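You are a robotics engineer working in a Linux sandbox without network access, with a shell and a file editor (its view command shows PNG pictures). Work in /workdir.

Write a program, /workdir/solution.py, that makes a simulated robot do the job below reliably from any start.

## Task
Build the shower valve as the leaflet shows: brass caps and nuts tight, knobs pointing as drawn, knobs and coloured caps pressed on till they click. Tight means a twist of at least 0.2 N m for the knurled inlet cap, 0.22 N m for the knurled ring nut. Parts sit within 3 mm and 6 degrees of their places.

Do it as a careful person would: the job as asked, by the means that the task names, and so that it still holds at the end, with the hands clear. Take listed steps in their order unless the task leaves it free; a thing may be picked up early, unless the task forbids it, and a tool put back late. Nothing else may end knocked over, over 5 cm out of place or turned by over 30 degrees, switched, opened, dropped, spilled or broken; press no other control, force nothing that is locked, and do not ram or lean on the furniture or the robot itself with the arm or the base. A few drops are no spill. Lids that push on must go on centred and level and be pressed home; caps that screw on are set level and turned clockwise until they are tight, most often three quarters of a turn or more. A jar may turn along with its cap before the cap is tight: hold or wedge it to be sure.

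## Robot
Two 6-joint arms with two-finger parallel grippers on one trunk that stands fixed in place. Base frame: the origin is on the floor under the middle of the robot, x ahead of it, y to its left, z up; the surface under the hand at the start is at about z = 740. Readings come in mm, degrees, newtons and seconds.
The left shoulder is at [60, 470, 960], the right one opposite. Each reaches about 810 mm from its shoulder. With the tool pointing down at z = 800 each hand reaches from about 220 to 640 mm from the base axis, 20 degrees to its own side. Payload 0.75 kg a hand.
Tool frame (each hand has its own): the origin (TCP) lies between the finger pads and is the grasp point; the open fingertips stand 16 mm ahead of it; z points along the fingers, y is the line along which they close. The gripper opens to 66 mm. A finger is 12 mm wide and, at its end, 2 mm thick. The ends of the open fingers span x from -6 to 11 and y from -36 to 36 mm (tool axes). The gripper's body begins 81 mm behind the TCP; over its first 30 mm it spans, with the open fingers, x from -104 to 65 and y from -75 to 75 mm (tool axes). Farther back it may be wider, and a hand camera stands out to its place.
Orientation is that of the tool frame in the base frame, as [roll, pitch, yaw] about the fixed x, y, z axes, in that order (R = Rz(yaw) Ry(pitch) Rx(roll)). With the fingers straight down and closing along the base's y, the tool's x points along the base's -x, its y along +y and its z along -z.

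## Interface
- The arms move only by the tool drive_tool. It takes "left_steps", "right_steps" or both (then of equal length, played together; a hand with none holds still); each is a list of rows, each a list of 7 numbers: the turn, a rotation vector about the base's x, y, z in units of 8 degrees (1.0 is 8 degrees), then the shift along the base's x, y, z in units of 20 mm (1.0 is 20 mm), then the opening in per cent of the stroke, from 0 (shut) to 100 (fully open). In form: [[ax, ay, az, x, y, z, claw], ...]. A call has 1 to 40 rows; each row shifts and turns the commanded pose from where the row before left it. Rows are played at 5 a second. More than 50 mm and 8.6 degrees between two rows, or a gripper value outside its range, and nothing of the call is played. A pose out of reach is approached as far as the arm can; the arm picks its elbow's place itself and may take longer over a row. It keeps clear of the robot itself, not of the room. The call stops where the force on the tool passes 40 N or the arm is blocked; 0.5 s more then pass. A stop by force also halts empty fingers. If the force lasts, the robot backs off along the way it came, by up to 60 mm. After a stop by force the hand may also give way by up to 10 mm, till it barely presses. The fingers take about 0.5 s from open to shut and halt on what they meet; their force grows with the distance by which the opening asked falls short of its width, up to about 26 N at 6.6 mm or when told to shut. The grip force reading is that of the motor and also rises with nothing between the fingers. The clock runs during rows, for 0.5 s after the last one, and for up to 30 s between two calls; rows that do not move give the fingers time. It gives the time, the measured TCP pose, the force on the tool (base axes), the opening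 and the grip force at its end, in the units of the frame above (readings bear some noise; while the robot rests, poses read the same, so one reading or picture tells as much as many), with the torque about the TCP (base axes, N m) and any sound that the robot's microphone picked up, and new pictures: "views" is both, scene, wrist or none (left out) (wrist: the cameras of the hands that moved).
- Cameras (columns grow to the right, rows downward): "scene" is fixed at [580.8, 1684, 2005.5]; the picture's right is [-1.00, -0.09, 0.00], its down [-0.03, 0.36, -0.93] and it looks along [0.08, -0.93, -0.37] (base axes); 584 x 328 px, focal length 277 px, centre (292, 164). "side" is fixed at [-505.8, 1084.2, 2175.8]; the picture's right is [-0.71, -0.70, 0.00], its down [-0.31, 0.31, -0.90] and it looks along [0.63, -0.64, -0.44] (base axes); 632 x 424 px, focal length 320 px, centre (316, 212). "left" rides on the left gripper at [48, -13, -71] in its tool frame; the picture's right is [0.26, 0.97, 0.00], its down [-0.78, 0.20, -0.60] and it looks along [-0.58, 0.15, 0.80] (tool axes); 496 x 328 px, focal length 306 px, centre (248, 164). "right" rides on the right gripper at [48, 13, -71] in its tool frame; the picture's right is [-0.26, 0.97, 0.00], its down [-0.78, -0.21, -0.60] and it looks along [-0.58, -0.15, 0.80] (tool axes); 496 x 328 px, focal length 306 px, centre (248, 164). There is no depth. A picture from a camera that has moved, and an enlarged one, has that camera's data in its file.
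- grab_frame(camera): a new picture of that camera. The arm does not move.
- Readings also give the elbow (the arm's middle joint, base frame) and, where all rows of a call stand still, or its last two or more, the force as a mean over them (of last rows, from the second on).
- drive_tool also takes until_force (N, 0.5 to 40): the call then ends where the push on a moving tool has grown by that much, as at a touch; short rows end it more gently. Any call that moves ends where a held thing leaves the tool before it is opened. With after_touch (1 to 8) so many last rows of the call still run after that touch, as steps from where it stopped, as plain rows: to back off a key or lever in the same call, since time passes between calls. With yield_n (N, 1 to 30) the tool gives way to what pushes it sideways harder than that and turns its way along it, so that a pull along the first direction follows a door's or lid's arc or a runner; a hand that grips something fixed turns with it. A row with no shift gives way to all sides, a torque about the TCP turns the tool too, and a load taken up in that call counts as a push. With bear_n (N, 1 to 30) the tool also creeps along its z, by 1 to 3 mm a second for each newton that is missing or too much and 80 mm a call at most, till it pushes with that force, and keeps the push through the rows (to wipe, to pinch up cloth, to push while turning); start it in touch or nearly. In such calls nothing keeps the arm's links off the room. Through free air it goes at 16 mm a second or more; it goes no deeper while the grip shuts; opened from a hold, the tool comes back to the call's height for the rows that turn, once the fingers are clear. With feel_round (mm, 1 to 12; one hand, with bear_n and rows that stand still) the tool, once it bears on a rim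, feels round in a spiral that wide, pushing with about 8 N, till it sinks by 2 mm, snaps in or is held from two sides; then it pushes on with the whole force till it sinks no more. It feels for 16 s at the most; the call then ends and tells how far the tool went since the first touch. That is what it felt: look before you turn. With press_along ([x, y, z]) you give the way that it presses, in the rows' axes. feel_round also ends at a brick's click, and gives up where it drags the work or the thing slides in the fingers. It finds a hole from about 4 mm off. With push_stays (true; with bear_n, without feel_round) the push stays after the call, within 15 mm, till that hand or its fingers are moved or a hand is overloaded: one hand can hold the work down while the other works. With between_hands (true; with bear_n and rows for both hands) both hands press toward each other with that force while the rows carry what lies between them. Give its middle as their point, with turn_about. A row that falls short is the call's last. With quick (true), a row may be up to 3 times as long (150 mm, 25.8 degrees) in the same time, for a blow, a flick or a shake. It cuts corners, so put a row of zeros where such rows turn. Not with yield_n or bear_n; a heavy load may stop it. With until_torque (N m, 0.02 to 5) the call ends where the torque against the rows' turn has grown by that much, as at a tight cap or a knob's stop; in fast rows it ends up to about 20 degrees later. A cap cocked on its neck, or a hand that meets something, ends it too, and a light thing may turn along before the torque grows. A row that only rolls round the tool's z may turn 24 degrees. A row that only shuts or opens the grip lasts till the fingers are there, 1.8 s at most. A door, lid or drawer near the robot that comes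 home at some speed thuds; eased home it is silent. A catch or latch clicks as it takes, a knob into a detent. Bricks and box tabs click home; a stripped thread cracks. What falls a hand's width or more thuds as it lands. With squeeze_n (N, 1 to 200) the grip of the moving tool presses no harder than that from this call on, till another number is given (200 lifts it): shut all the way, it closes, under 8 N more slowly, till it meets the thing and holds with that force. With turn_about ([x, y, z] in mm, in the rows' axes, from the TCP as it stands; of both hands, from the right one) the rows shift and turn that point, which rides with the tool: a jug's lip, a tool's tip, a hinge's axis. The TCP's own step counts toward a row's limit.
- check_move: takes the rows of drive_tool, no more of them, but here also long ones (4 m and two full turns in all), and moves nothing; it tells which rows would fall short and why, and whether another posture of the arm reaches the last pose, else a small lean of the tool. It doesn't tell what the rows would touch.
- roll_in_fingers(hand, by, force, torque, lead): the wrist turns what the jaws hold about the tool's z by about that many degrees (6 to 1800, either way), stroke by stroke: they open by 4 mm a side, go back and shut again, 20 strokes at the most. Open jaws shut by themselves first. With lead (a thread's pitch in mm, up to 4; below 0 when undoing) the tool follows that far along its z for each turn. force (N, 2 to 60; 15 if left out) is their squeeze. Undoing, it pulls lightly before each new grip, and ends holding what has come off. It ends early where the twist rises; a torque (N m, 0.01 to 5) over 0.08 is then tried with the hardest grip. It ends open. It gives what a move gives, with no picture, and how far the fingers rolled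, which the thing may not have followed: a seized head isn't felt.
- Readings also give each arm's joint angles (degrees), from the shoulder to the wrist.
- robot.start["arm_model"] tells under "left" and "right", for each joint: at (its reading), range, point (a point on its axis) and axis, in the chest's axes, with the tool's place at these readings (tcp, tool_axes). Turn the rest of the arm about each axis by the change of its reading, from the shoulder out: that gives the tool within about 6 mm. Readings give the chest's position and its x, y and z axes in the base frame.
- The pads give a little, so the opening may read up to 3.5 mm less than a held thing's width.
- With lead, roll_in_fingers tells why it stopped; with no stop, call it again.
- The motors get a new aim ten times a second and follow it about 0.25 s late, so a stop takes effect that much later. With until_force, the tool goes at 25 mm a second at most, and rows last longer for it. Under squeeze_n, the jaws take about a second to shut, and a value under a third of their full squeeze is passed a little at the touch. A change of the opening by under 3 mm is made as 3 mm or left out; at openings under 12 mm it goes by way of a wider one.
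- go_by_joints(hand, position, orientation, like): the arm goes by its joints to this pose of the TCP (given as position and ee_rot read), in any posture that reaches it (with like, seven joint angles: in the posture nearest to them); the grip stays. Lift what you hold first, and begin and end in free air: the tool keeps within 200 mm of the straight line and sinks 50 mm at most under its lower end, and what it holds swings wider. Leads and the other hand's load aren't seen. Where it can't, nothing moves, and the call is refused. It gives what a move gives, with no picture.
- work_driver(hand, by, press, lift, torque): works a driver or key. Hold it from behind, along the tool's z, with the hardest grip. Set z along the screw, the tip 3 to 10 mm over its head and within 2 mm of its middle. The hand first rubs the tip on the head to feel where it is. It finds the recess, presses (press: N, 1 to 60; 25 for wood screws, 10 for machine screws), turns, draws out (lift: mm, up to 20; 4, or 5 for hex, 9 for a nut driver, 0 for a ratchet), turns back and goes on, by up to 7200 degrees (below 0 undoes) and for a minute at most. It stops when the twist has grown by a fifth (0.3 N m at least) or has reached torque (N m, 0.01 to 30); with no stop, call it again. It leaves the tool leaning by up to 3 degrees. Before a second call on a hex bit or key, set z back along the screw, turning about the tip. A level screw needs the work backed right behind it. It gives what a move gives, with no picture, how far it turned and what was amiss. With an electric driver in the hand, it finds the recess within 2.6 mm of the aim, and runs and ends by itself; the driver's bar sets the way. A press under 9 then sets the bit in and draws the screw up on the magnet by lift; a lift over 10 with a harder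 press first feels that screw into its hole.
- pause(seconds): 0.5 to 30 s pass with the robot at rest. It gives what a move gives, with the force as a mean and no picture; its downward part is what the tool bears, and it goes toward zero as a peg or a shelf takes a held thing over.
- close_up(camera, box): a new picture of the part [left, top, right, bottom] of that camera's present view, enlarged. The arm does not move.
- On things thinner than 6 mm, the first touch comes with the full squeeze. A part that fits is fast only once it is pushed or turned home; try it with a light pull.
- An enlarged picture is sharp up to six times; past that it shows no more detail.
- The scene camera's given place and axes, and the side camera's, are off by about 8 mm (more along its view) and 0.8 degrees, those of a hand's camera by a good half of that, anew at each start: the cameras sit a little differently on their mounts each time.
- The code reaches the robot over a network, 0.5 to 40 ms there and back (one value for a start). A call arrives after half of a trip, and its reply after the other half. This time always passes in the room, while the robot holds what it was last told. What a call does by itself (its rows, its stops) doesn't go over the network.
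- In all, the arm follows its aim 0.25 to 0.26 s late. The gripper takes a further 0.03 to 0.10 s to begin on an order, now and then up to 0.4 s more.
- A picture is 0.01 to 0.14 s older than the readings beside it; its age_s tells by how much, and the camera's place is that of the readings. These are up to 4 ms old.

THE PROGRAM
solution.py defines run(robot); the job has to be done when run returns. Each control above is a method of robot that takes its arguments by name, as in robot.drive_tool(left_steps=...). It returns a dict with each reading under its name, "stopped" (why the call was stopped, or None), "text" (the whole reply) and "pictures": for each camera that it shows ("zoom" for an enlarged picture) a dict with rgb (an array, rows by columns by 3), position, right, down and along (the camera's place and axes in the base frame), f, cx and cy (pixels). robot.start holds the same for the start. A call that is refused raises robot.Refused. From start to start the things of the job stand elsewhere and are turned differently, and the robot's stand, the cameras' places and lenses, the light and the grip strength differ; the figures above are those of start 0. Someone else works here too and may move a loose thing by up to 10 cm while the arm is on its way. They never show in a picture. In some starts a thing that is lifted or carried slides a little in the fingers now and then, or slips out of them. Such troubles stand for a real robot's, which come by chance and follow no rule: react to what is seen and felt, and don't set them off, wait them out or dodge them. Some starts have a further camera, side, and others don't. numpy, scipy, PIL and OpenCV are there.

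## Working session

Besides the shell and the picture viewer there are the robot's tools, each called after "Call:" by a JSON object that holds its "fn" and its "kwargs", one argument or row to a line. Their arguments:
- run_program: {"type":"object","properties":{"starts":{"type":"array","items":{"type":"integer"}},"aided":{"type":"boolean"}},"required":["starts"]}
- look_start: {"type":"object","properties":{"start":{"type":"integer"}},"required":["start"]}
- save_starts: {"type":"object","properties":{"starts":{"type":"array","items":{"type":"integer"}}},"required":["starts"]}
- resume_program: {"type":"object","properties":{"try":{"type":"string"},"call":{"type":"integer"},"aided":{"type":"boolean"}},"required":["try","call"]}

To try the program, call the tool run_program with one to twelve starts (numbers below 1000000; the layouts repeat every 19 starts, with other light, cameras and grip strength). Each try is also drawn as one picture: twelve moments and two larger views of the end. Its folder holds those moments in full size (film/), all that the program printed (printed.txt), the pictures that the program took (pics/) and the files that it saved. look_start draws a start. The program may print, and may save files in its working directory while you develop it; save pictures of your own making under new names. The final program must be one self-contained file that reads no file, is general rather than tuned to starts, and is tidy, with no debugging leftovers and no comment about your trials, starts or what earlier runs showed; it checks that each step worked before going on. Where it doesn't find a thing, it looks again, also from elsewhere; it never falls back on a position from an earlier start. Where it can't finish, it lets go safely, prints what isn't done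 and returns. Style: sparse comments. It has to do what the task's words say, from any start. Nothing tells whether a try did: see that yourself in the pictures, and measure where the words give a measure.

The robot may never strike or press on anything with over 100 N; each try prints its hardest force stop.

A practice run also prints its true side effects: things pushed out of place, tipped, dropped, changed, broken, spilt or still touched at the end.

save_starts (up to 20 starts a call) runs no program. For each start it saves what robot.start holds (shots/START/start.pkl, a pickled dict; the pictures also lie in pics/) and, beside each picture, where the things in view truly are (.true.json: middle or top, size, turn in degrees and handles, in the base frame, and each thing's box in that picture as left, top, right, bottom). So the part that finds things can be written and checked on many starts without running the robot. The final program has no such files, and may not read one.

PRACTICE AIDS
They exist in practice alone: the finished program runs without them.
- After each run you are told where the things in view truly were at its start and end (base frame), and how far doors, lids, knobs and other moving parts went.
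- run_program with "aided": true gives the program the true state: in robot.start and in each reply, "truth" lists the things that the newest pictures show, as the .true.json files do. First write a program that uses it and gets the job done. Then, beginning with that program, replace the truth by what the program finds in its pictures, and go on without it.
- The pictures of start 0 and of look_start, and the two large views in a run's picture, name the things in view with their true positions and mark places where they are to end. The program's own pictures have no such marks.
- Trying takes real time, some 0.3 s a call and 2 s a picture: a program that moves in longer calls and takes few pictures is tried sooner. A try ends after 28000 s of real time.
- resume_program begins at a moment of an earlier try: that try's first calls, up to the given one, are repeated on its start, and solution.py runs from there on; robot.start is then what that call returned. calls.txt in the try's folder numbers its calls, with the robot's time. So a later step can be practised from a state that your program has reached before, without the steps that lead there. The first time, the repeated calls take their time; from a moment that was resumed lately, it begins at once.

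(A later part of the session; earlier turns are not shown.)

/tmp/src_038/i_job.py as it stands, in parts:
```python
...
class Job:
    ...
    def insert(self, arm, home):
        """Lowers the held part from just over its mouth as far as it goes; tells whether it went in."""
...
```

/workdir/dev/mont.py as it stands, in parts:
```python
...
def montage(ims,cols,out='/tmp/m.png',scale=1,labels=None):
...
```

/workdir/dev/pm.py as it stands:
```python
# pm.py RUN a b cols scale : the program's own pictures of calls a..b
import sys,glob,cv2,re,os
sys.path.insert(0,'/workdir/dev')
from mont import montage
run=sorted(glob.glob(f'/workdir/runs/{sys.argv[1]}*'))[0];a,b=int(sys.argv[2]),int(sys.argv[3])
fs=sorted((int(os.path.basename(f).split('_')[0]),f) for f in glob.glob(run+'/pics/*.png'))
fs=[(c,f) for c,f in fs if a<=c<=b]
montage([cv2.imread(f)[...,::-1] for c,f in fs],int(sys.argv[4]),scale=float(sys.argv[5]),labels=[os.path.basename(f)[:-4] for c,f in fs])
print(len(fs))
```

View /tmp/m.png

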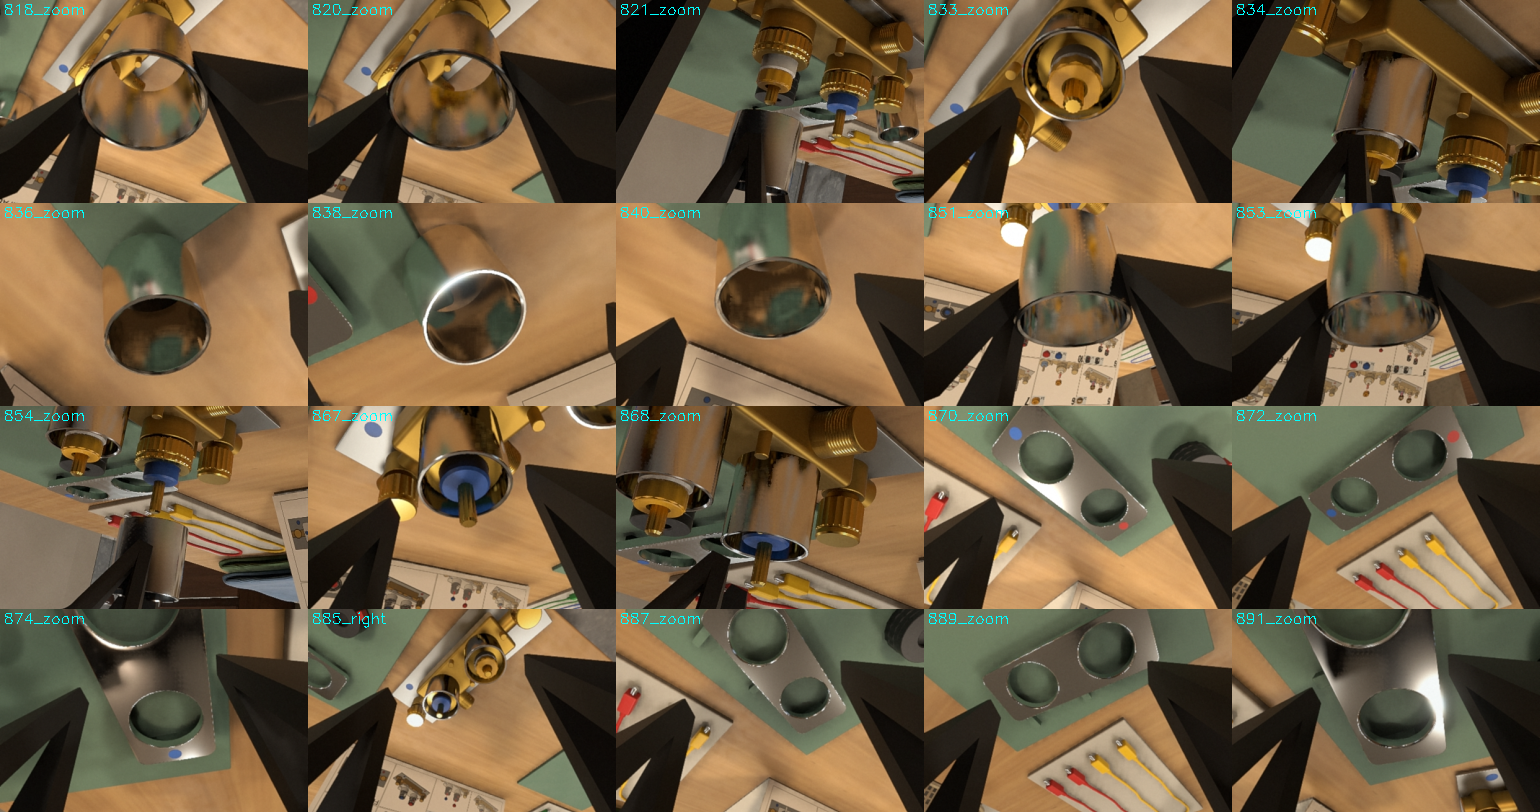

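```bash
cd /workdir/dev; python pm.py 038_start193 870 960 5 0.62
```

```text
26
```

View /tmp/m.png

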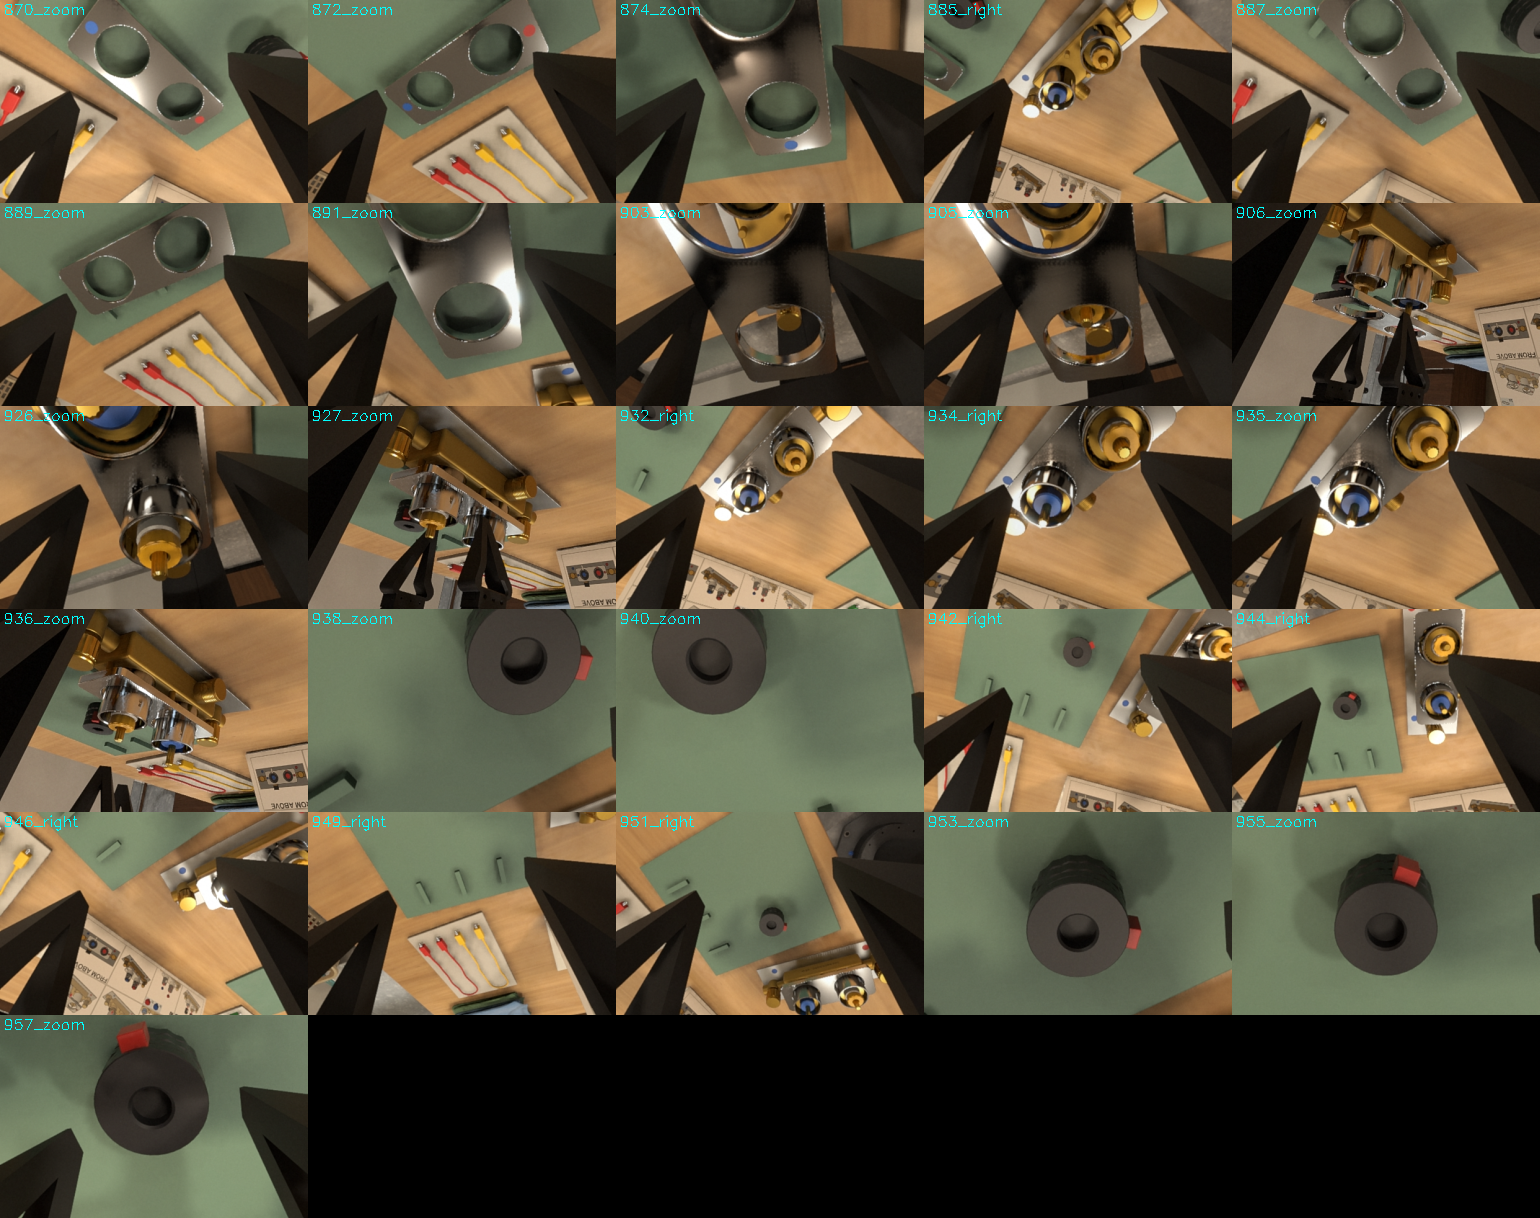

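```bash
cd /workdir; cp solution.py /tmp/tidy_038.py; cat > solution.py <<'EOF'
def say(tag, r):
    print(tag, r['t'], r['right_position'], r['right_ee_rot'], 'F', r['right_force'], 'w', r['right_gripper_width'], r['right_finger_force'], r.get('stopped'), r.get('heard'))
    t = r.get('truth')
    if t:
        for x in (t if isinstance(t, list) else t.get('things', [])):
            if any(k in str(x.get('name')) for k in ('plate', 'knob', 'trim')):
                print('   ', {k: v for k, v in x.items() if k not in ('box', 'handles')})

def run(robot):
    say('start', robot.start)
    say('shut', robot.drive_tool(right_steps=[[0, 0, 0, 0, 0, 0, 0]], squeeze_n=200, views='both'))
    robot.grab_frame(camera='left')
    say('open', robot.drive_tool(right_steps=[[0, 0, 0, 0, 0, 0, 100]], squeeze_n=200, views='both'))
    robot.grab_frame(camera='left')
EOF
```

```text
(no output)
```

Call:
{"fn": "resume_program", "kwargs": {
  "try": "038_start193",
  "call": 823,
  "aided": true
}}

```text
start 193: the program ran to its end; ended at 1176 s after 4 calls; force stops 0; side effects: none; picture: runs/039_start193/film.png
truly, at the start (base frame, mm): shower valve body middle [480.0, 37.0, 770.0], turned -82.0 degrees; check valve insert middle [593.0, 301.0, 760.0], turned 95.0 degrees; chrome sleeve middle [415.0, -397.0, 770.0], turned -163.0 degrees; check valve insert middle [476.0, 372.0, 760.0], turned 26.0 degrees; chrome sleeve middle [600.0, -171.0, 767.0], turned 7.0 degrees; thermostat cartridge middle [427.0, 355.0, 780.0], turned -95.0 degrees; flow cartridge middle [533.0, 292.0, 780.0], turned -101.0 degrees; stop ring middle [342.0, 371.0, 752.0], turned -164.0 degrees; cover plate middle [558.0, -302.0, 760.0], turned -95.0 degrees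; knurled inlet cap middle [577.0, 231.0, 760.0], turned -166.0 degrees; knurled inlet cap middle [422.0, 203.0, 760.0], turned 145.0 degrees; knurled ring nut middle [395.0, 295.0, 756.0], turned 27.0 degrees; knurled ring nut middle [495.0, 453.0, 755.0], turned -101.0 degrees; temperature knob middle [476.0, -229.0, 764.0], turned -124.0 degrees; lever knob middle [362.0, -291.0, 764.0], turned -16.0 degrees; index cap middle [336.0, -174.0, 749.0], turned 107.0 degrees
truly, at the end (base frame, mm): shower valve body middle [425.0, -80.0, 770.0], turned -12.0 degrees; chrome sleeve middle [387.0, -77.0, 797.0], turned -133.0 degrees; chrome sleeve middle [462.0, -92.0, 797.0], turned 14.0 degrees; thermostat cartridge middle [388.0, -76.0, 807.0], turned -12.0 degrees; flow cartridge middle [462.0, -92.0, 807.0], turned -12.0 degrees; stop ring middle [387.0, -76.0, 823.0], turned -105.0 degrees; cover plate middle [558.0, -302.0, 760.0], turned -96.0 degrees; knurled inlet cap middle [524.0, -105.0, 782.0], turned -133.0 degrees; knurled inlet cap middle [325.0, -63.0, 782.0], turned -133.0 degrees; temperature knob middle [476.0, -229.0, 764.0], turned -124.0 degrees; lever knob middle [362.0, -291.0, 764.0], turned -16.0 degrees; valve trim board middle [468.0, -294.0, 748.0], turned -95.0 degrees; yellow plug middle [674.0, -317.0, 754.0], turned -90.0 degrees; yellow plug middle [674.0, -359.0, 754.0], turned -90.0 degrees; red plug middle [674.0, -443.0, 754.0], turned -90.0 degrees; cable board middle [765.0, -380.0, 744.0], turned -90.0 degrees
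start 1173.2 [558.5, -301.6, 767.5] [176.9, -0.4, 86.3] F [-1.7, -1.3, 1.4] w 65.9 0.0 None None
    {'name': 'cover plate', 'centre': [558.0, -302.0, 760.0], 'size': [156.0, 60.0, 8.0], 'yaw': -95.0, 'tilt': 0, 'foot_top_z': [756.0, 764.0]}
    {'name': 'temperature knob', 'centre': [476.0, -229.0, 764.0], 'size': [41.0, 46.0, 32.0], 'yaw': -124.0, 'tilt': 0, 'foot_top_z': [748.0, 780.0]}
    {'name': 'lever knob', 'centre': [362.0, -291.0, 764.0], 'size': [41.0, 63.0, 32.0], 'yaw': -16.0, 'tilt': 0, 'foot_top_z': [748.0, 780.0]}
shut 1174.6 [557.9, -301.7, 766.9] [177.0, -0.2, 86.0] F [-1.2, -0.9, 4.3] w 58.7 32.8 None None
    {'name': 'cover plate', 'centre': [558.0, -302.0, 760.0], 'size': [156.0, 60.0, 8.0], 'yaw': -96.0, 'tilt': 0, 'foot_top_z': [756.0, 764.0]}
    {'name': 'temperature knob', 'centre': [476.0, -229.0, 764.0], 'size': [41.0, 46.0, 32.0], 'yaw': -124.0, 'tilt': 0, 'foot_top_z': [748.0, 780.0]}
    {'name': 'lever knob', 'centre': [362.0, -291.0, 764.0], 'size': [41.0, 63.0, 32.0], 'yaw': -16.0, 'tilt': 0, 'foot_top_z': [748.0, 780.0]}
    {'name': 'valve trim board', 'centre': [468.0, -294.0, 748.0], 'size': [250.0, 270.0, 16.0], 'yaw': -95.0, 'tilt': 0, 'foot_top_z': [740.0, 756.0]}
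open 1175.6 [557.8, -301.6, 766.8] [177.0, -0.2, 86.3] F [-1.4, -1.5, 1.6] w 65.9 0.0 None None
    {'name': 'cover plate', 'centre': [558.0, -302.0, 760.0], 'size': [156.0, 60.0, 8.0], 'yaw': -96.0, 'tilt': 0, 'foot_top_z': [756.0, 764.0]}
    {'name': 'temperature knob', 'centre': [476.0, -229.0, 764.0], 'size': [41.0, 46.0, 32.0], 'yaw': -124.0, 'tilt': 0, 'foot_top_z': [748.0, 780.0]}
    {'name': 'lever knob', 'centre': [362.0, -291.0, 764.0], 'size': [41.0, 63.0, 32.0], 'yaw': -16.0, 'tilt': 0, 'foot_top_z': [748.0, 780.0]}
    {'name': 'valve trim board', 'centre': [468.0, -294.0, 748.0], 'size': [250.0, 270.0, 16.0], 'yaw': -95.0, 'tilt': 0, 'foot_top_z': [740.0, 756.0]}
```

```bash
cd /workdir; cat > solution.py <<'EOF'
def run(robot):
    r = robot.start
    print(r['t'], r['right_position'], r['right_ee_rot'], 'F', r['right_force'], 'w', r['right_gripper_width'], r['right_finger_force'], r.get('stopped'), r.get('heard'))
    print(r['text'][:300])
    for c in ('right', 'left'):
        robot.grab_frame(camera=c)
EOF
```

```text
(no output)
```

Call:
{"fn": "resume_program", "kwargs": {
  "try": "038_start193",
  "call": 824,
  "aided": true
}}

```text
start 193: the program ran to its end; ended at 1175 s after 2 calls; force stops 1, the hardest at 52 N; side effects: sv flow knob on the floor; sv board b is still touched; sv plate is still touched; picture: runs/040_start193/film.png
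truly, at the start (base frame, mm): shower valve body middle [480.0, 37.0, 770.0], turned -82.0 degrees; check valve insert middle [593.0, 301.0, 760.0], turned 95.0 degrees; chrome sleeve middle [415.0, -397.0, 770.0], turned -163.0 degrees; check valve insert middle [476.0, 372.0, 760.0], turned 26.0 degrees; chrome sleeve middle [600.0, -171.0, 767.0], turned 7.0 degrees; thermostat cartridge middle [427.0, 355.0, 780.0], turned -95.0 degrees; flow cartridge middle [533.0, 292.0, 780.0], turned -101.0 degrees; stop ring middle [342.0, 371.0, 752.0], turned -164.0 degrees; cover plate middle [558.0, -302.0, 760.0], turned -95.0 degrees; knurled inlet cap middle [577.0, 231.0, 760.0], turned -166.0 degrees; knurled inlet cap middle [422.0, 203.0, 760.0], turned 145.0 degrees; knurled ring nut middle [395.0, 295.0, 756.0], turned 27.0 degrees; knurled ring nut middle [495.0, 453.0, 755.0], turned -101.0 degrees; temperature knob middle [476.0, -229.0, 764.0], turned -124.0 degrees; lever knob middle [362.0, -291.0, 764.0], turned -16.0 degrees; index cap middle [336.0, -174.0, 749.0], turned 107.0 degrees
truly, at the end (base frame, mm): shower valve body middle [425.0, -80.0, 770.0], turned -12.0 degrees; chrome sleeve middle [387.0, -77.0, 797.0], turned -133.0 degrees; chrome sleeve middle [462.0, -92.0, 797.0], turned 14.0 degrees; thermostat cartridge middle [388.0, -76.0, 807.0], turned -12.0 degrees; flow cartridge middle [462.0, -92.0, 807.0], turned -12.0 degrees; stop ring middle [387.0, -76.0, 823.0], turned -105.0 degrees; cover plate middle [557.0, -303.0, 783.0], turned -105.0 degrees; knurled inlet cap middle [524.0, -105.0, 782.0], turned -133.0 degrees; knurled inlet cap middle [325.0, -63.0, 782.0], turned -133.0 degrees; temperature knob middle [443.0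, -235.0, 764.0], turned -138.0 degrees; valve trim board middle [471.0, -294.0, 748.0], turned -97.0 degrees; yellow plug middle [674.0, -317.0, 754.0], turned -90.0 degrees; yellow plug middle [674.0, -359.0, 754.0], turned -90.0 degrees; cable board middle [765.0, -380.0, 744.0], turned -90.0 degrees; yellow lead middle [795.0, -338.0, 751.0]; red lead middle [795.0, -422.0, 751.0]
1174.6 [560.0, -301.8, 767.6] [176.7, -0.2, 86.2] F [-2.0, 0.8, 1.2] w 43.3 20.8 stopped in row 1 (right hand): the force on the tool passed its limit at 52 N (the readings are from after the stop); the commanded pose is now the measured one thud
t: 1174.6
left_position: [272.1, 171.0, 896.7]
left_ee_rot: [-175.8, 24.6, 130.0]
left_force: [-0.4, 0.4, -0.3]
left_mean force: [-0.08, 0.24, 0.44]
left_torque: [-0.09, -0.03, 0.01]
left_gripper_width: 65.8
left_finger_force: 0.0
left_joint angles: [53.0, -2.5, 0.0, 130.5, 6.5, 27.4, -3.2]
left_elb
```

```bash
cd /workdir; cat > solution.py <<'EOF'
import numpy as np
def run(robot):
    rng = np.random.default_rng(1)
    at = np.zeros(3)
    out = []
    for i in range(60):
        r = robot.drive_tool(right_steps=[[0, 0, 0, 0, 0, 0, 0.0]], squeeze_n=200)
        out.append(f"{r['right_position'][2]:.1f}/{r['right_force'][2]:.0f}/{r['right_gripper_width']:.1f}")
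        if r['stopped'] or r['right_gripper_width'] < 55:
            print(i, r['stopped'], r.get('heard'))
            break
        robot.drive_tool(right_steps=[[0, 0, 0, 0, 0, 0, 100.0]], squeeze_n=200)
        to = np.array([rng.uniform(-2, 2), 0, 0])
        robot.drive_tool(right_steps=[[0, 0, 0, *map(float, (to - at) / 20), 100.0]])
        at = to
    print(' '.join(out))
EOF
```

```text
(no output)
```

Call:
{"fn": "resume_program", "kwargs": {
  "try": "038_start193",
  "call": 823,
  "aided": false
}}

```text
start 193: the program ran to its end; ended at 1175 s after 1 calls; force stops 1, the hardest at 52 N; side effects: sv flow knob on the floor; sv board b is still touched; sv plate is still touched; picture: runs/041_start193/film.png
truly, at the start (base frame, mm): shower valve body middle [480.0, 37.0, 770.0], turned -82.0 degrees; check valve insert middle [593.0, 301.0, 760.0], turned 95.0 degrees; chrome sleeve middle [415.0, -397.0, 770.0], turned -163.0 degrees; check valve insert middle [476.0, 372.0, 760.0], turned 26.0 degrees; chrome sleeve middle [600.0, -171.0, 767.0], turned 7.0 degrees; thermostat cartridge middle [427.0, 355.0, 780.0], turned -95.0 degrees; flow cartridge middle [533.0, 292.0, 780.0], turned -101.0 degrees; stop ring middle [342.0, 371.0, 752.0], turned -164.0 degrees; cover plate middle [558.0, -302.0, 760.0], turned -95.0 degrees; knurled inlet cap middle [577.0, 231.0, 760.0], turned -166.0 degrees; knurled inlet cap middle [422.0, 203.0, 760.0], turned 145.0 degrees; knurled ring nut middle [395.0, 295.0, 756.0], turned 27.0 degrees; knurled ring nut middle [495.0, 453.0, 755.0], turned -101.0 degrees; temperature knob middle [476.0, -229.0, 764.0], turned -124.0 degrees; lever knob middle [362.0, -291.0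, 764.0], turned -16.0 degrees; index cap middle [336.0, -174.0, 749.0], turned 107.0 degrees
truly, at the end (base frame, mm): shower valve body middle [425.0, -80.0, 770.0], turned -12.0 degrees; chrome sleeve middle [387.0, -77.0, 797.0], turned -133.0 degrees; chrome sleeve middle [462.0, -92.0, 797.0], turned 14.0 degrees; thermostat cartridge middle [388.0, -76.0, 807.0], turned -12.0 degrees; flow cartridge middle [462.0, -92.0, 807.0], turned -12.0 degrees; stop ring middle [387.0, -76.0, 823.0], turned -105.0 degrees; cover plate middle [558.0, -303.0, 783.0], turned -106.0 degrees; knurled inlet cap middle [524.0, -105.0, 782.0], turned -133.0 degrees; knurled inlet cap middle [325.0, -63.0, 782.0], turned -133.0 degrees; temperature knob middle [443.0, -235.0, 764.0], turned -138.0 degrees; valve trim board middle [471.0, -294.0, 748.0], turned -97.0 degrees; yellow plug middle [674.0, -317.0, 754.0], turned -90.0 degrees; yellow plug middle [674.0, -359.0, 754.0], turned -90.0 degrees; red plug middle [674.0, -443.0, 754.0], turned -90.0 degrees; cable board middle [765.0, -380.0, 744.0], turned -90.0 degrees; yellow lead middle [795.0, -338.0, 751.0]
0 stopped in row 1 (right hand): the force on the tool passed its limit at 52 N (the readings are from after the stop); the commanded pose is now the measured one thud
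767.8/1/43.3
```

```bash
cd /workdir/dev; python - <<'EOF'
import sys,glob,cv2
sys.path.insert(0,'/workdir/dev')
from mont import montage
fs=sorted(glob.glob('/workdir/runs/039_start193/pics/*.png'))+sorted(glob.glob('/workdir/runs/040_start193/pics/*.png'))
fs=[f for f in fs if 'right' in f or 'left' in f]
print([f[14:] for f in fs])
montage([cv2.imread(f)[...,::-1] for f in fs],3,scale=1,labels=[f[14:17]+f[-14:-4] for f in fs])
EOF
```

```text
['039_start193/pics/879_right.png', '039_start193/pics/880_left.png', '039_start193/pics/881_right.png', '039_start193/pics/882_left.png', '040_start193/pics/881_right.png', '040_start193/pics/882_left.png']
```

View /tmp/m.png

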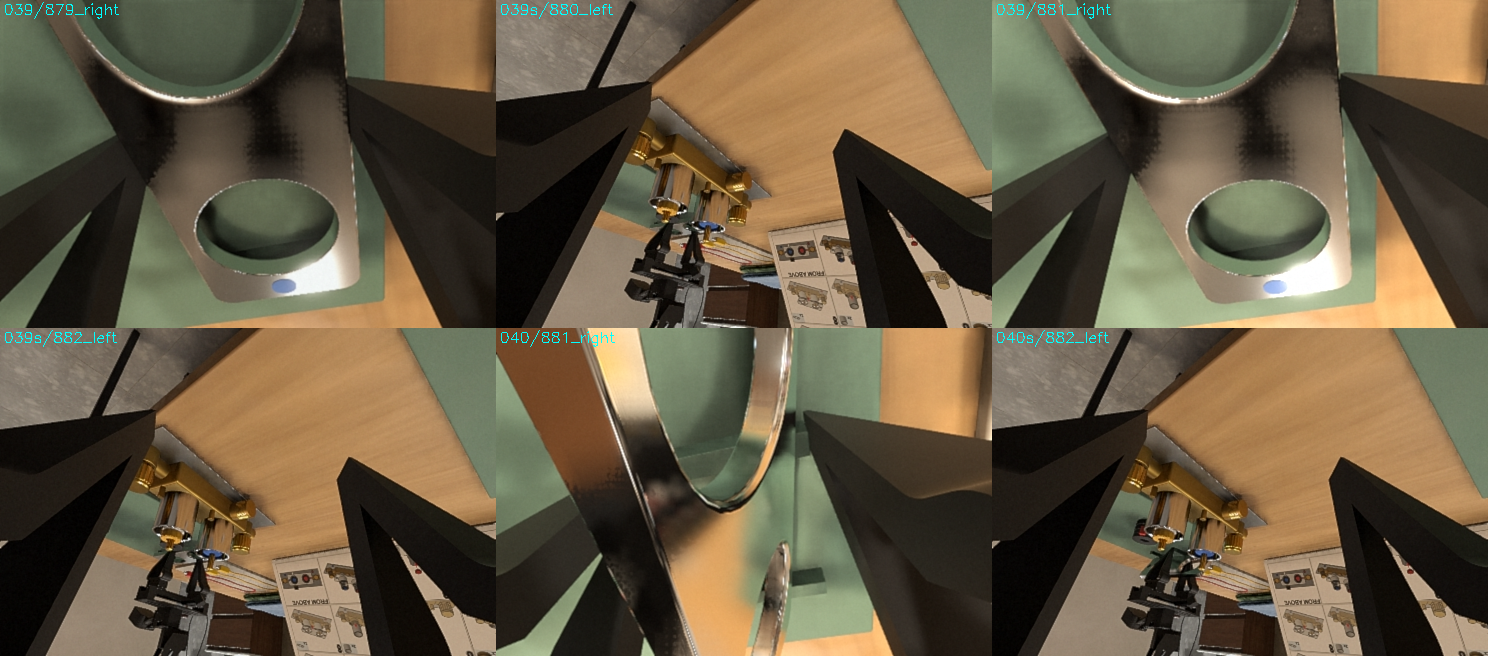

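```bash
cd /workdir; cat > solution.py <<'EOF'
import numpy as np, time
def run(robot):
    rng = np.random.default_rng(1)
    at = np.zeros(3)
    out = []
    time.sleep(0.05)
    for i in range(120):
        r = robot.drive_tool(right_steps=[[0, 0, 0, 0, 0, 0, 0.0]], squeeze_n=200)
        out.append(f"{r['right_position'][2]%100:.1f}/{r['right_force'][2]:.0f}")
        if r['stopped'] or r['right_gripper_width'] < 55:
            print(i, r['stopped'], r.get('heard'))
            break
        robot.drive_tool(right_steps=[[0, 0, 0, 0, 0, 0, 100.0]], squeeze_n=200)
        to = np.array([rng.uniform(-3, 3), 0, 0])
        robot.drive_tool(right_steps=[[0, 0, 0, *map(float, (to - at) / 20), 100.0]])
        at = to
    print(len(out), ' '.join(out[::4]))
EOF
```

```text
(no output)
```

Call:
{"fn": "resume_program", "kwargs": {
  "try": "038_start193",
  "call": 823,
  "aided": false
}}

```text
start 193: the program ran to its end; ended at 1175 s after 1 calls; force stops 1, the hardest at 52 N; side effects: sv flow knob on the floor; sv board b is still touched; sv plate is still touched; picture: runs/042_start193/film.png
truly, at the start (base frame, mm): shower valve body middle [480.0, 37.0, 770.0], turned -82.0 degrees; check valve insert middle [593.0, 301.0, 760.0], turned 95.0 degrees; chrome sleeve middle [415.0, -397.0, 770.0], turned -163.0 degrees; check valve insert middle [476.0, 372.0, 760.0], turned 26.0 degrees; chrome sleeve middle [600.0, -171.0, 767.0], turned 7.0 degrees; thermostat cartridge middle [427.0, 355.0, 780.0], turned -95.0 degrees; flow cartridge middle [533.0, 292.0, 780.0], turned -101.0 degrees; stop ring middle [342.0, 371.0, 752.0], turned -164.0 degrees; cover plate middle [558.0, -302.0, 760.0], turned -95.0 degrees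; knurled inlet cap middle [577.0, 231.0, 760.0], turned -166.0 degrees; knurled inlet cap middle [422.0, 203.0, 760.0], turned 145.0 degrees; knurled ring nut middle [395.0, 295.0, 756.0], turned 27.0 degrees; knurled ring nut middle [495.0, 453.0, 755.0], turned -101.0 degrees; temperature knob middle [476.0, -229.0, 764.0], turned -124.0 degrees; lever knob middle [362.0, -291.0, 764.0], turned -16.0 degrees; index cap middle [336.0, -174.0, 749.0], turned 107.0 degrees
truly, at the end (base frame, mm): shower valve body middle [425.0, -80.0, 770.0], turned -12.0 degrees; chrome sleeve middle [387.0, -77.0, 797.0], turned -133.0 degrees; chrome sleeve middle [462.0, -92.0, 797.0], turned 14.0 degrees; thermostat cartridge middle [388.0, -76.0, 807.0], turned -12.0 degrees; flow cartridge middle [462.0, -92.0, 807.0], turned -12.0 degrees; stop ring middle [387.0, -76.0, 823.0], turned -105.0 degrees; cover plate middle [558.0, -303.0, 783.0], turned -106.0 degrees; knurled inlet cap middle [524.0, -105.0, 782.0], turned -133.0 degrees; knurled inlet cap middle [325.0, -63.0, 782.0], turned -133.0 degrees; temperature knob middle [443.0, -235.0, 764.0], turned -138.0 degrees; valve trim board middle [471.0, -294.0, 748.0], turned -97.0 degrees; yellow plug middle [674.0, -317.0, 754.0], turned -90.0 degrees; yellow plug middle [674.0, -359.0, 754.0], turned -90.0 degrees; red plug middle [674.0, -443.0, 754.0], turned -90.0 degrees; cable board middle [765.0, -380.0, 744.0], turned -90.0 degrees; yellow lead middle [795.0, -338.0, 751.0]
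0 stopped in row 1 (right hand): the force on the tool passed its limit at 52 N (the readings are from after the stop); the commanded pose is now the measured one thud
1 67.8/1
```

```bash
cd /workdir; sed -i 's/    time.sleep(0.05)/    robot.drive_tool(right_steps=[[0, 0, 0, 0, 0, 0, 100.0]] * 2)/' solution.py
```

```text
(no output)
```

Call:
{"fn": "resume_program", "kwargs": {
  "try": "038_start193",
  "call": 823,
  "aided": false
}}

```text
start 193: the program ran to its end; ended at 1539 s after 361 calls; force stops 0; side effects: sv board b is still touched; picture: runs/043_start193/film.png
truly, at the start (base frame, mm): shower valve body middle [480.0, 37.0, 770.0], turned -82.0 degrees; check valve insert middle [593.0, 301.0, 760.0], turned 95.0 degrees; chrome sleeve middle [415.0, -397.0, 770.0], turned -163.0 degrees; check valve insert middle [476.0, 372.0, 760.0], turned 26.0 degrees; chrome sleeve middle [600.0, -171.0, 767.0], turned 7.0 degrees; thermostat cartridge middle [427.0, 355.0, 780.0], turned -95.0 degrees; flow cartridge middle [533.0, 292.0, 780.0], turned -101.0 degrees; stop ring middle [342.0, 371.0, 752.0], turned -164.0 degrees; cover plate middle [558.0, -302.0, 760.0], turned -95.0 degrees; knurled inlet cap middle [577.0, 231.0, 760.0], turned -166.0 degrees; knurled inlet cap middle [422.0, 203.0, 760.0], turned 145.0 degrees; knurled ring nut middle [395.0, 295.0, 756.0], turned 27.0 degrees; knurled ring nut middle [495.0, 453.0, 755.0], turned -101.0 degrees; temperature knob middle [476.0, -229.0, 764.0], turned -124.0 degrees; lever knob middle [362.0, -291.0, 764.0], turned -16.0 degrees; index cap middle [336.0, -174.0, 749.0], turned 107.0 degrees
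truly, at the end (base frame, mm): shower valve body middle [425.0, -80.0, 770.0], turned -12.0 degrees; chrome sleeve middle [387.0, -77.0, 797.0], turned -133.0 degrees; chrome sleeve middle [462.0, -92.0, 797.0], turned 14.0 degrees; thermostat cartridge middle [388.0, -76.0, 807.0], turned -12.0 degrees; flow cartridge middle [462.0, -92.0, 807.0], turned -12.0 degrees; stop ring middle [387.0, -76.0, 823.0], turned -105.0 degrees; cover plate middle [559.0, -296.0, 760.0], turned -95.0 degrees; knurled inlet cap middle [524.0, -105.0, 782.0], turned -133.0 degrees; knurled inlet cap middle [325.0, -63.0, 782.0], turned -133.0 degrees; temperature knob middle [481.0, -228.0, 764.0], turned -124.0 degrees; lever knob middle [366.0, -290.0, 764.0], turned -16.0 degrees; valve trim board middle [476.0, -292.0, 748.0], turned -95.0 degrees; yellow plug middle [674.0, -317.0, 754.0], turned -90.0 degrees; yellow plug middle [674.0, -359.0, 754.0], turned -90.0 degrees; red plug middle [674.0, -443.0, 754.0], turned -90.0 degrees; cable board middle [765.0, -380.0, 744.0], turned -90.0 degrees
120 67.0/3 64.4/1 64.4/7 64.6/3 64.7/3 64.5/3 64.3/3 64.5/10 64.7/7 64.7/2 64.3/10 64.4/8 64.7/2 64.5/2 64.3/9 64.4/7 64.5/4 65.0/3 64.6/2 64.4/8 64.5/5 64.4/8 64.6/8 64.5/8 64.9/2 64.4/3 64.7/5 64.4/8 64.3/4 64.4/7
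```

```bash
cd /workdir; cat > solution.py <<'EOF'
import numpy as np
def run(robot):
    rng = np.random.default_rng(2)
    r = robot.drive_tool(right_steps=[[0, 0, 0, 0, 0, 0, 100.0]] * 3)
    home = np.array(robot.start['right_position']); spin = np.zeros(3); out = []
    for i in range(400):
        r = robot.drive_tool(right_steps=[[0, 0, 0, 0, 0, 0, 0.0]], squeeze_n=200)
        out.append([*r['right_position'], r['right_force'][2], r['right_gripper_width']])
        if r['stopped'] or r['right_gripper_width'] < 55:
            print(i, r['stopped'], r.get('heard'), out[-2:])
            break
        d = 0.7 * (home + rng.uniform(-1, 1, 3) * (1.5, 1.5, 1) - r['right_position'])
        to = rng.uniform(-1, 1, 3)
        robot.drive_tool(right_steps=[[0, 0, 0, 0, 0, 0, 100.0], [0, 0, 0, 0, 0, 0, 100.0], [*map(float, (to - spin) / 8), *map(float, d / 20), 100.0]])
        spin = to
    print(len(out), np.round(np.percentile(out, (5, 50, 95), axis=0), 1).tolist())
EOF
```

```text
(no output)
```

Call:
{"fn": "resume_program", "kwargs": {
  "try": "038_start193",
  "call": 823,
  "aided": false
}}

```text
start 193: the program ran to its end; ended at 1301 s after 94 calls; force stops 0; side effects: sv board b is still touched; sv plate is still touched; picture: runs/044_start193/film.png
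truly, at the start (base frame, mm): shower valve body middle [480.0, 37.0, 770.0], turned -82.0 degrees; check valve insert middle [593.0, 301.0, 760.0], turned 95.0 degrees; chrome sleeve middle [415.0, -397.0, 770.0], turned -163.0 degrees; check valve insert middle [476.0, 372.0, 760.0], turned 26.0 degrees; chrome sleeve middle [600.0, -171.0, 767.0], turned 7.0 degrees; thermostat cartridge middle [427.0, 355.0, 780.0], turned -95.0 degrees; flow cartridge middle [533.0, 292.0, 780.0], turned -101.0 degrees; stop ring middle [342.0, 371.0, 752.0], turned -164.0 degrees; cover plate middle [558.0, -302.0, 760.0], turned -95.0 degrees; knurled inlet cap middle [577.0, 231.0, 760.0], turned -166.0 degrees; knurled inlet cap middle [422.0, 203.0, 760.0], turned 145.0 degrees; knurled ring nut middle [395.0, 295.0, 756.0], turned 27.0 degrees; knurled ring nut middle [495.0, 453.0, 755.0], turned -101.0 degrees; temperature knob middle [476.0, -229.0, 764.0], turned -124.0 degrees; lever knob middle [362.0, -291.0, 764.0], turned -16.0 degrees; index cap middle [336.0, -174.0, 749.0], turned 107.0 degrees
truly, at the end (base frame, mm): shower valve body middle [425.0, -80.0, 770.0], turned -12.0 degrees; chrome sleeve middle [387.0, -77.0, 797.0], turned -133.0 degrees; chrome sleeve middle [462.0, -92.0, 797.0], turned 14.0 degrees; thermostat cartridge middle [388.0, -76.0, 807.0], turned -12.0 degrees; flow cartridge middle [462.0, -92.0, 807.0], turned -12.0 degrees; stop ring middle [387.0, -76.0, 823.0], turned -105.0 degrees; cover plate middle [563.0, -300.0, 782.0], turned -98.0 degrees; knurled inlet cap middle [524.0, -105.0, 782.0], turned -133.0 degrees; knurled inlet cap middle [325.0, -63.0, 782.0], turned -133.0 degrees; temperature knob middle [473.0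, -229.0, 764.0], turned -124.0 degrees; lever knob middle [360.0, -291.0, 764.0], turned -16.0 degrees; valve trim board middle [469.0, -294.0, 748.0], turned -95.0 degrees; yellow plug middle [674.0, -317.0, 754.0], turned -90.0 degrees; yellow plug middle [674.0, -359.0, 754.0], turned -90.0 degrees; red plug middle [674.0, -443.0, 754.0], turned -90.0 degrees; cable board middle [765.0, -380.0, 744.0], turned -90.0 degrees
46 None None [[559.5, -301.9, 769.5, 6.9, 58.7], [558.3, -303.4, 764.7, 2.5, 41.2]]
47 [[556.0, -303.3, 764.5, -0.3, 58.7], [558.6, -301.6, 767.0, 1.6, 58.8], [560.2, -300.4, 772.1, 7.5, 58.8]]
```

```bash
cd /workdir; cat > solution.py <<'EOF'
import numpy as np
SEED, SQ, N = 3, 200, 500
def run(robot):
    rng = np.random.default_rng(SEED)
    r = robot.drive_tool(right_steps=[[0, 0, 0, 0, 0, 0, 100.0]] * 3)
    home = np.array(robot.start['right_position']); spin = np.zeros(3); out = []
    for i in range(N):
        p = r['right_position'] + [r['right_force'][2]]
        r = robot.drive_tool(right_steps=[[0, 0, 0, 0, 0, 0, 0.0]], squeeze_n=SQ)
        out.append([*p, *r['right_position'], r['right_force'][2], r['right_gripper_width']])
        if r['stopped'] or r['right_gripper_width'] < 55:
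            print(i, r['stopped'], r.get('heard'), out[-2:], r['right_ee_rot'])
            break
        r = robot.drive_tool(right_steps=[[0, 0, 0, 0, 0, 0, 100.0]])
        d = 0.6 * (home + rng.uniform(-1, 1, 3) * (2, 1.5, 1) - r['right_position'])
        to = rng.uniform(-1, 1, 3)
        r = robot.drive_tool(right_steps=[[*map(float, (to - spin) / 8), *map(float, d / 20), 100.0]])
        spin = to
    print(len(out), np.round(np.percentile(out, (5, 50, 95), axis=0), 1).tolist())
EOF
```

```text
(no output)
```

Call:
{"fn": "resume_program", "kwargs": {
  "try": "038_start193",
  "call": 823,
  "aided": false
}}

```text
start 193: the program ran to its end; ended at 1314 s after 134 calls; force stops 1, the hardest at 40 N; side effects: sv board b is still touched; picture: runs/045_start193/film.png
truly, at the start (base frame, mm): shower valve body middle [480.0, 37.0, 770.0], turned -82.0 degrees; check valve insert middle [593.0, 301.0, 760.0], turned 95.0 degrees; chrome sleeve middle [415.0, -397.0, 770.0], turned -163.0 degrees; check valve insert middle [476.0, 372.0, 760.0], turned 26.0 degrees; chrome sleeve middle [600.0, -171.0, 767.0], turned 7.0 degrees; thermostat cartridge middle [427.0, 355.0, 780.0], turned -95.0 degrees; flow cartridge middle [533.0, 292.0, 780.0], turned -101.0 degrees; stop ring middle [342.0, 371.0, 752.0], turned -164.0 degrees; cover plate middle [558.0, -302.0, 760.0], turned -95.0 degrees; knurled inlet cap middle [577.0, 231.0, 760.0], turned -166.0 degrees; knurled inlet cap middle [422.0, 203.0, 760.0], turned 145.0 degrees; knurled ring nut middle [395.0, 295.0, 756.0], turned 27.0 degrees; knurled ring nut middle [495.0, 453.0, 755.0], turned -101.0 degrees; temperature knob middle [476.0, -229.0, 764.0],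 turned -124.0 degrees; lever knob middle [362.0, -291.0, 764.0], turned -16.0 degrees; index cap middle [336.0, -174.0, 749.0], turned 107.0 degrees
truly, at the end (base frame, mm): shower valve body middle [425.0, -80.0, 770.0], turned -12.0 degrees; chrome sleeve middle [387.0, -77.0, 797.0], turned -133.0 degrees; chrome sleeve middle [462.0, -92.0, 797.0], turned 14.0 degrees; thermostat cartridge middle [388.0, -76.0, 807.0], turned -12.0 degrees; flow cartridge middle [462.0, -92.0, 807.0], turned -12.0 degrees; stop ring middle [387.0, -76.0, 823.0], turned -105.0 degrees; cover plate middle [572.0, -276.0, 784.0], turned -119.0 degrees; knurled inlet cap middle [524.0, -105.0, 782.0], turned -133.0 degrees; knurled inlet cap middle [325.0, -63.0, 782.0], turned -133.0 degrees; temperature knob middle [478.0, -229.0, 764.0], turned -123.0 degrees; lever knob middle [365.0, -292.0, 764.0], turned -16.0 degrees; valve trim board middle [470.0, -294.0, 748.0], turned -95.0 degrees; yellow plug middle [674.0, -317.0, 754.0], turned -90.0 degrees; yellow plug middle [674.0, -359.0, 754.0], turned -90.0 degrees; red plug middle [674.0, -443.0, 754.0], turned -90.0 degrees; cable board middle [765.0, -380.0, 744.0], turned -90.0 degrees
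44 None None [[560.5, -300.5, 768.1, 0.9, 560.1, -300.6, 767.2, 2.8, 58.7], [560.9, -301.5, 768.2, -0.2, 559.4, -301.0, 768.2, 0.2, 40.7]] [176.8, 0.6, 86.4]
45 [[556.5, -303.3, 764.5, -0.6, 556.4, -303.0, 764.5, -0.3, 58.7], [558.8, -301.5, 766.4, 0.6, 558.8, -301.6, 766.3, 1.5, 58.8], [561.4, -300.1, 771.1, 5.1, 561.0, -299.8, 771.9, 6.9, 58.8]]
```

```bash
cd /workdir; sed -i 's/SEED, SQ, N = 3, 200, 500/SEED, SQ, N = 3, 7, 350/' solution.py
```

```text
(no output)
```

Call:
{"fn": "resume_program", "kwargs": {
  "try": "038_start193",
  "call": 823,
  "aided": false
}}

```text
start 193: the program ran to its end; ended at 1324 s after 152 calls; force stops 0; side effects: sv board b is still touched; sv plate is still touched; picture: runs/046_start193/film.png
truly, at the start (base frame, mm): shower valve body middle [480.0, 37.0, 770.0], turned -82.0 degrees; check valve insert middle [593.0, 301.0, 760.0], turned 95.0 degrees; chrome sleeve middle [415.0, -397.0, 770.0], turned -163.0 degrees; check valve insert middle [476.0, 372.0, 760.0], turned 26.0 degrees; chrome sleeve middle [600.0, -171.0, 767.0], turned 7.0 degrees; thermostat cartridge middle [427.0, 355.0, 780.0], turned -95.0 degrees; flow cartridge middle [533.0, 292.0, 780.0], turned -101.0 degrees; stop ring middle [342.0, 371.0, 752.0], turned -164.0 degrees; cover plate middle [558.0, -302.0, 760.0], turned -95.0 degrees; knurled inlet cap middle [577.0, 231.0, 760.0], turned -166.0 degrees; knurled inlet cap middle [422.0, 203.0, 760.0], turned 145.0 degrees; knurled ring nut middle [395.0, 295.0, 756.0], turned 27.0 degrees; knurled ring nut middle [495.0, 453.0, 755.0], turned -101.0 degrees; temperature knob middle [476.0, -229.0, 764.0], turned -124.0 degrees; lever knob middle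 [362.0, -291.0, 764.0], turned -16.0 degrees; index cap middle [336.0, -174.0, 749.0], turned 107.0 degrees
truly, at the end (base frame, mm): shower valve body middle [425.0, -80.0, 770.0], turned -12.0 degrees; chrome sleeve middle [387.0, -77.0, 797.0], turned -133.0 degrees; chrome sleeve middle [462.0, -92.0, 797.0], turned 14.0 degrees; thermostat cartridge middle [388.0, -76.0, 807.0], turned -12.0 degrees; flow cartridge middle [462.0, -92.0, 807.0], turned -12.0 degrees; stop ring middle [387.0, -76.0, 823.0], turned -105.0 degrees; cover plate middle [591.0, -257.0, 777.0], turned -128.0 degrees; knurled inlet cap middle [524.0, -105.0, 782.0], turned -133.0 degrees; knurled inlet cap middle [325.0, -63.0, 782.0], turned -133.0 degrees; temperature knob middle [504.0, -241.0, 764.0], turned -121.0 degrees; lever knob middle [399.0, -310.0, 764.0], turned -10.0 degrees; valve trim board middle [472.0, -301.0, 748.0], turned -92.0 degrees; yellow plug middle [674.0, -317.0, 754.0], turned -90.0 degrees; yellow plug middle [674.0, -359.0, 754.0], turned -90.0 degrees; red plug middle [674.0, -443.0, 754.0], turned -90.0 degrees; cable board middle [765.0, -380.0, 744.0], turned -90.0 degrees
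50 None None [[558.7, -303.4, 764.4, 7.7, 555.8, -302.9, 764.4, 6.7, 59.4], [559.2, -301.2, 770.5, 1.1, 561.8, -302.6, 770.4, 0.9, 43.5]] [177.1, -0.6, 86.9]
51 [[556.8, -303.0, 764.6, -0.6, 556.0, -302.9, 764.4, -0.4, 59.4], [558.6, -301.6, 767.1, 0.9, 558.5, -301.7, 766.9, 0.8, 59.4], [561.0, -299.8, 772.0, 7.0, 560.6, -299.9, 771.6, 6.6, 59.4]]
```

```bash
cd /workdir; cat > solution.py <<'EOF'
import numpy as np
SEED, SQ, N, LEAN, SHIFT = 3, 200, 260, 16, 0
def run(robot):
    rng = np.random.default_rng(SEED)
    axis = np.array([0.998, -0.065, 0])
    r = robot.drive_tool(right_steps=[[*map(float, axis * LEAN / 32), 0, SHIFT / 80, 0, 100.0]] * 4)
    home = np.array(robot.start['right_position']) + (0, SHIFT, 0); spin = np.zeros(3); out = []
    for i in range(N):
        d = 0.5 * (home + rng.uniform(-1, 1, 3) * (2, 1.5, 1) - r['right_position'])
        to = rng.uniform(-1, 1, 3)
        r = robot.drive_tool(right_steps=[[*map(float, (to - spin) / 8), *map(float, d / 20), 100.0]])
        spin = to
        r = robot.drive_tool(right_steps=[[0, 0, 0, 0, 0, 0, 0.0]], squeeze_n=SQ)
        out.append([*r['right_position'], r['right_force'][2], r['right_gripper_width']])
        if r['stopped'] or r['right_gripper_width'] < 55:
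            print(i, r['stopped'], r.get('heard'), out[-2:], r['right_ee_rot'])
            break
        r = robot.drive_tool(right_steps=[[0, 0, 0, 0, 0, 0, 100.0]])
    print(len(out), np.round(np.percentile(out, (5, 50, 95), axis=0), 1).tolist(), r['right_ee_rot'])
EOF
```

```text
(no output)
```

Call:
{"fn": "resume_program", "kwargs": {
  "try": "038_start193",
  "call": 823,
  "aided": false
}}

```text
start 193: the program ran to its end; ended at 1445 s after 264 calls; force stops 0; side effects: sv board b is still touched; sv plate is still touched; picture: runs/047_start193/film.png
truly, at the start (base frame, mm): shower valve body middle [480.0, 37.0, 770.0], turned -82.0 degrees; check valve insert middle [593.0, 301.0, 760.0], turned 95.0 degrees; chrome sleeve middle [415.0, -397.0, 770.0], turned -163.0 degrees; check valve insert middle [476.0, 372.0, 760.0], turned 26.0 degrees; chrome sleeve middle [600.0, -171.0, 767.0], turned 7.0 degrees; thermostat cartridge middle [427.0, 355.0, 780.0], turned -95.0 degrees; flow cartridge middle [533.0, 292.0, 780.0], turned -101.0 degrees; stop ring middle [342.0, 371.0, 752.0], turned -164.0 degrees; cover plate middle [558.0, -302.0, 760.0], turned -95.0 degrees; knurled inlet cap middle [577.0, 231.0, 760.0], turned -166.0 degrees; knurled inlet cap middle [422.0, 203.0, 760.0], turned 145.0 degrees; knurled ring nut middle [395.0, 295.0, 756.0], turned 27.0 degrees; knurled ring nut middle [495.0, 453.0, 755.0], turned -101.0 degrees; temperature knob middle [476.0, -229.0, 764.0], turned -124.0 degrees; lever knob middle [362.0, -291.0, 764.0], turned -16.0 degrees; index cap middle [336.0, -174.0, 749.0], turned 107.0 degrees
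truly, at the end (base frame, mm): shower valve body middle [425.0, -80.0, 770.0], turned -12.0 degrees; chrome sleeve middle [387.0, -77.0, 797.0], turned -133.0 degrees; chrome sleeve middle [462.0, -92.0, 797.0], turned 14.0 degrees; thermostat cartridge middle [388.0, -76.0, 807.0], turned -12.0 degrees; flow cartridge middle [462.0, -92.0, 807.0], turned -12.0 degrees; stop ring middle [387.0, -76.0, 823.0], turned -105.0 degrees; cover plate middle [556.0, -308.0, 783.0], turned -85.0 degrees; knurled inlet cap middle [524.0, -105.0, 782.0], turned -133.0 degrees; knurled inlet cap middle [325.0, -63.0, 782.0], turned -133.0 degrees; temperature knob middle [475.0, -229.0, 764.0], turned -124.0 degrees; lever knob middle [361.0, -291.0, 764.0], turned -16.0 degrees; valve trim board middle [468.0, -293.0, 748.0], turned -95.0 degrees; yellow plug middle [674.0, -317.0, 754.0], turned -90.0 degrees; yellow plug middle [674.0, -359.0, 754.0], turned -90.0 degrees; red plug middle [674.0, -443.0, 754.0], turned -90.0 degrees; cable board middle [765.0, -380.0, 744.0], turned -90.0 degrees
87 None None [[558.8, -299.2, 767.3, 3.4, 59.1], [556.7, -303.5, 768.7, 0.1, 40.7]] [178.4, -15.3, 85.6]
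88 [[556.6, -303.5, 764.2, -0.6, 58.7], [558.4, -301.5, 767.2, 0.9, 58.9], [561.0, -299.4, 771.8, 5.4, 59.1]] [178.4, -15.3, 85.6]
```

```bash
cd /workdir; sed -i 's/^SEED, SQ, N, LEAN, SHIFT = .*/SEED, SQ, N, LEAN, SHIFT = 4, 200, 300, 0, 12/' solution.py
```

```text
(no output)
```

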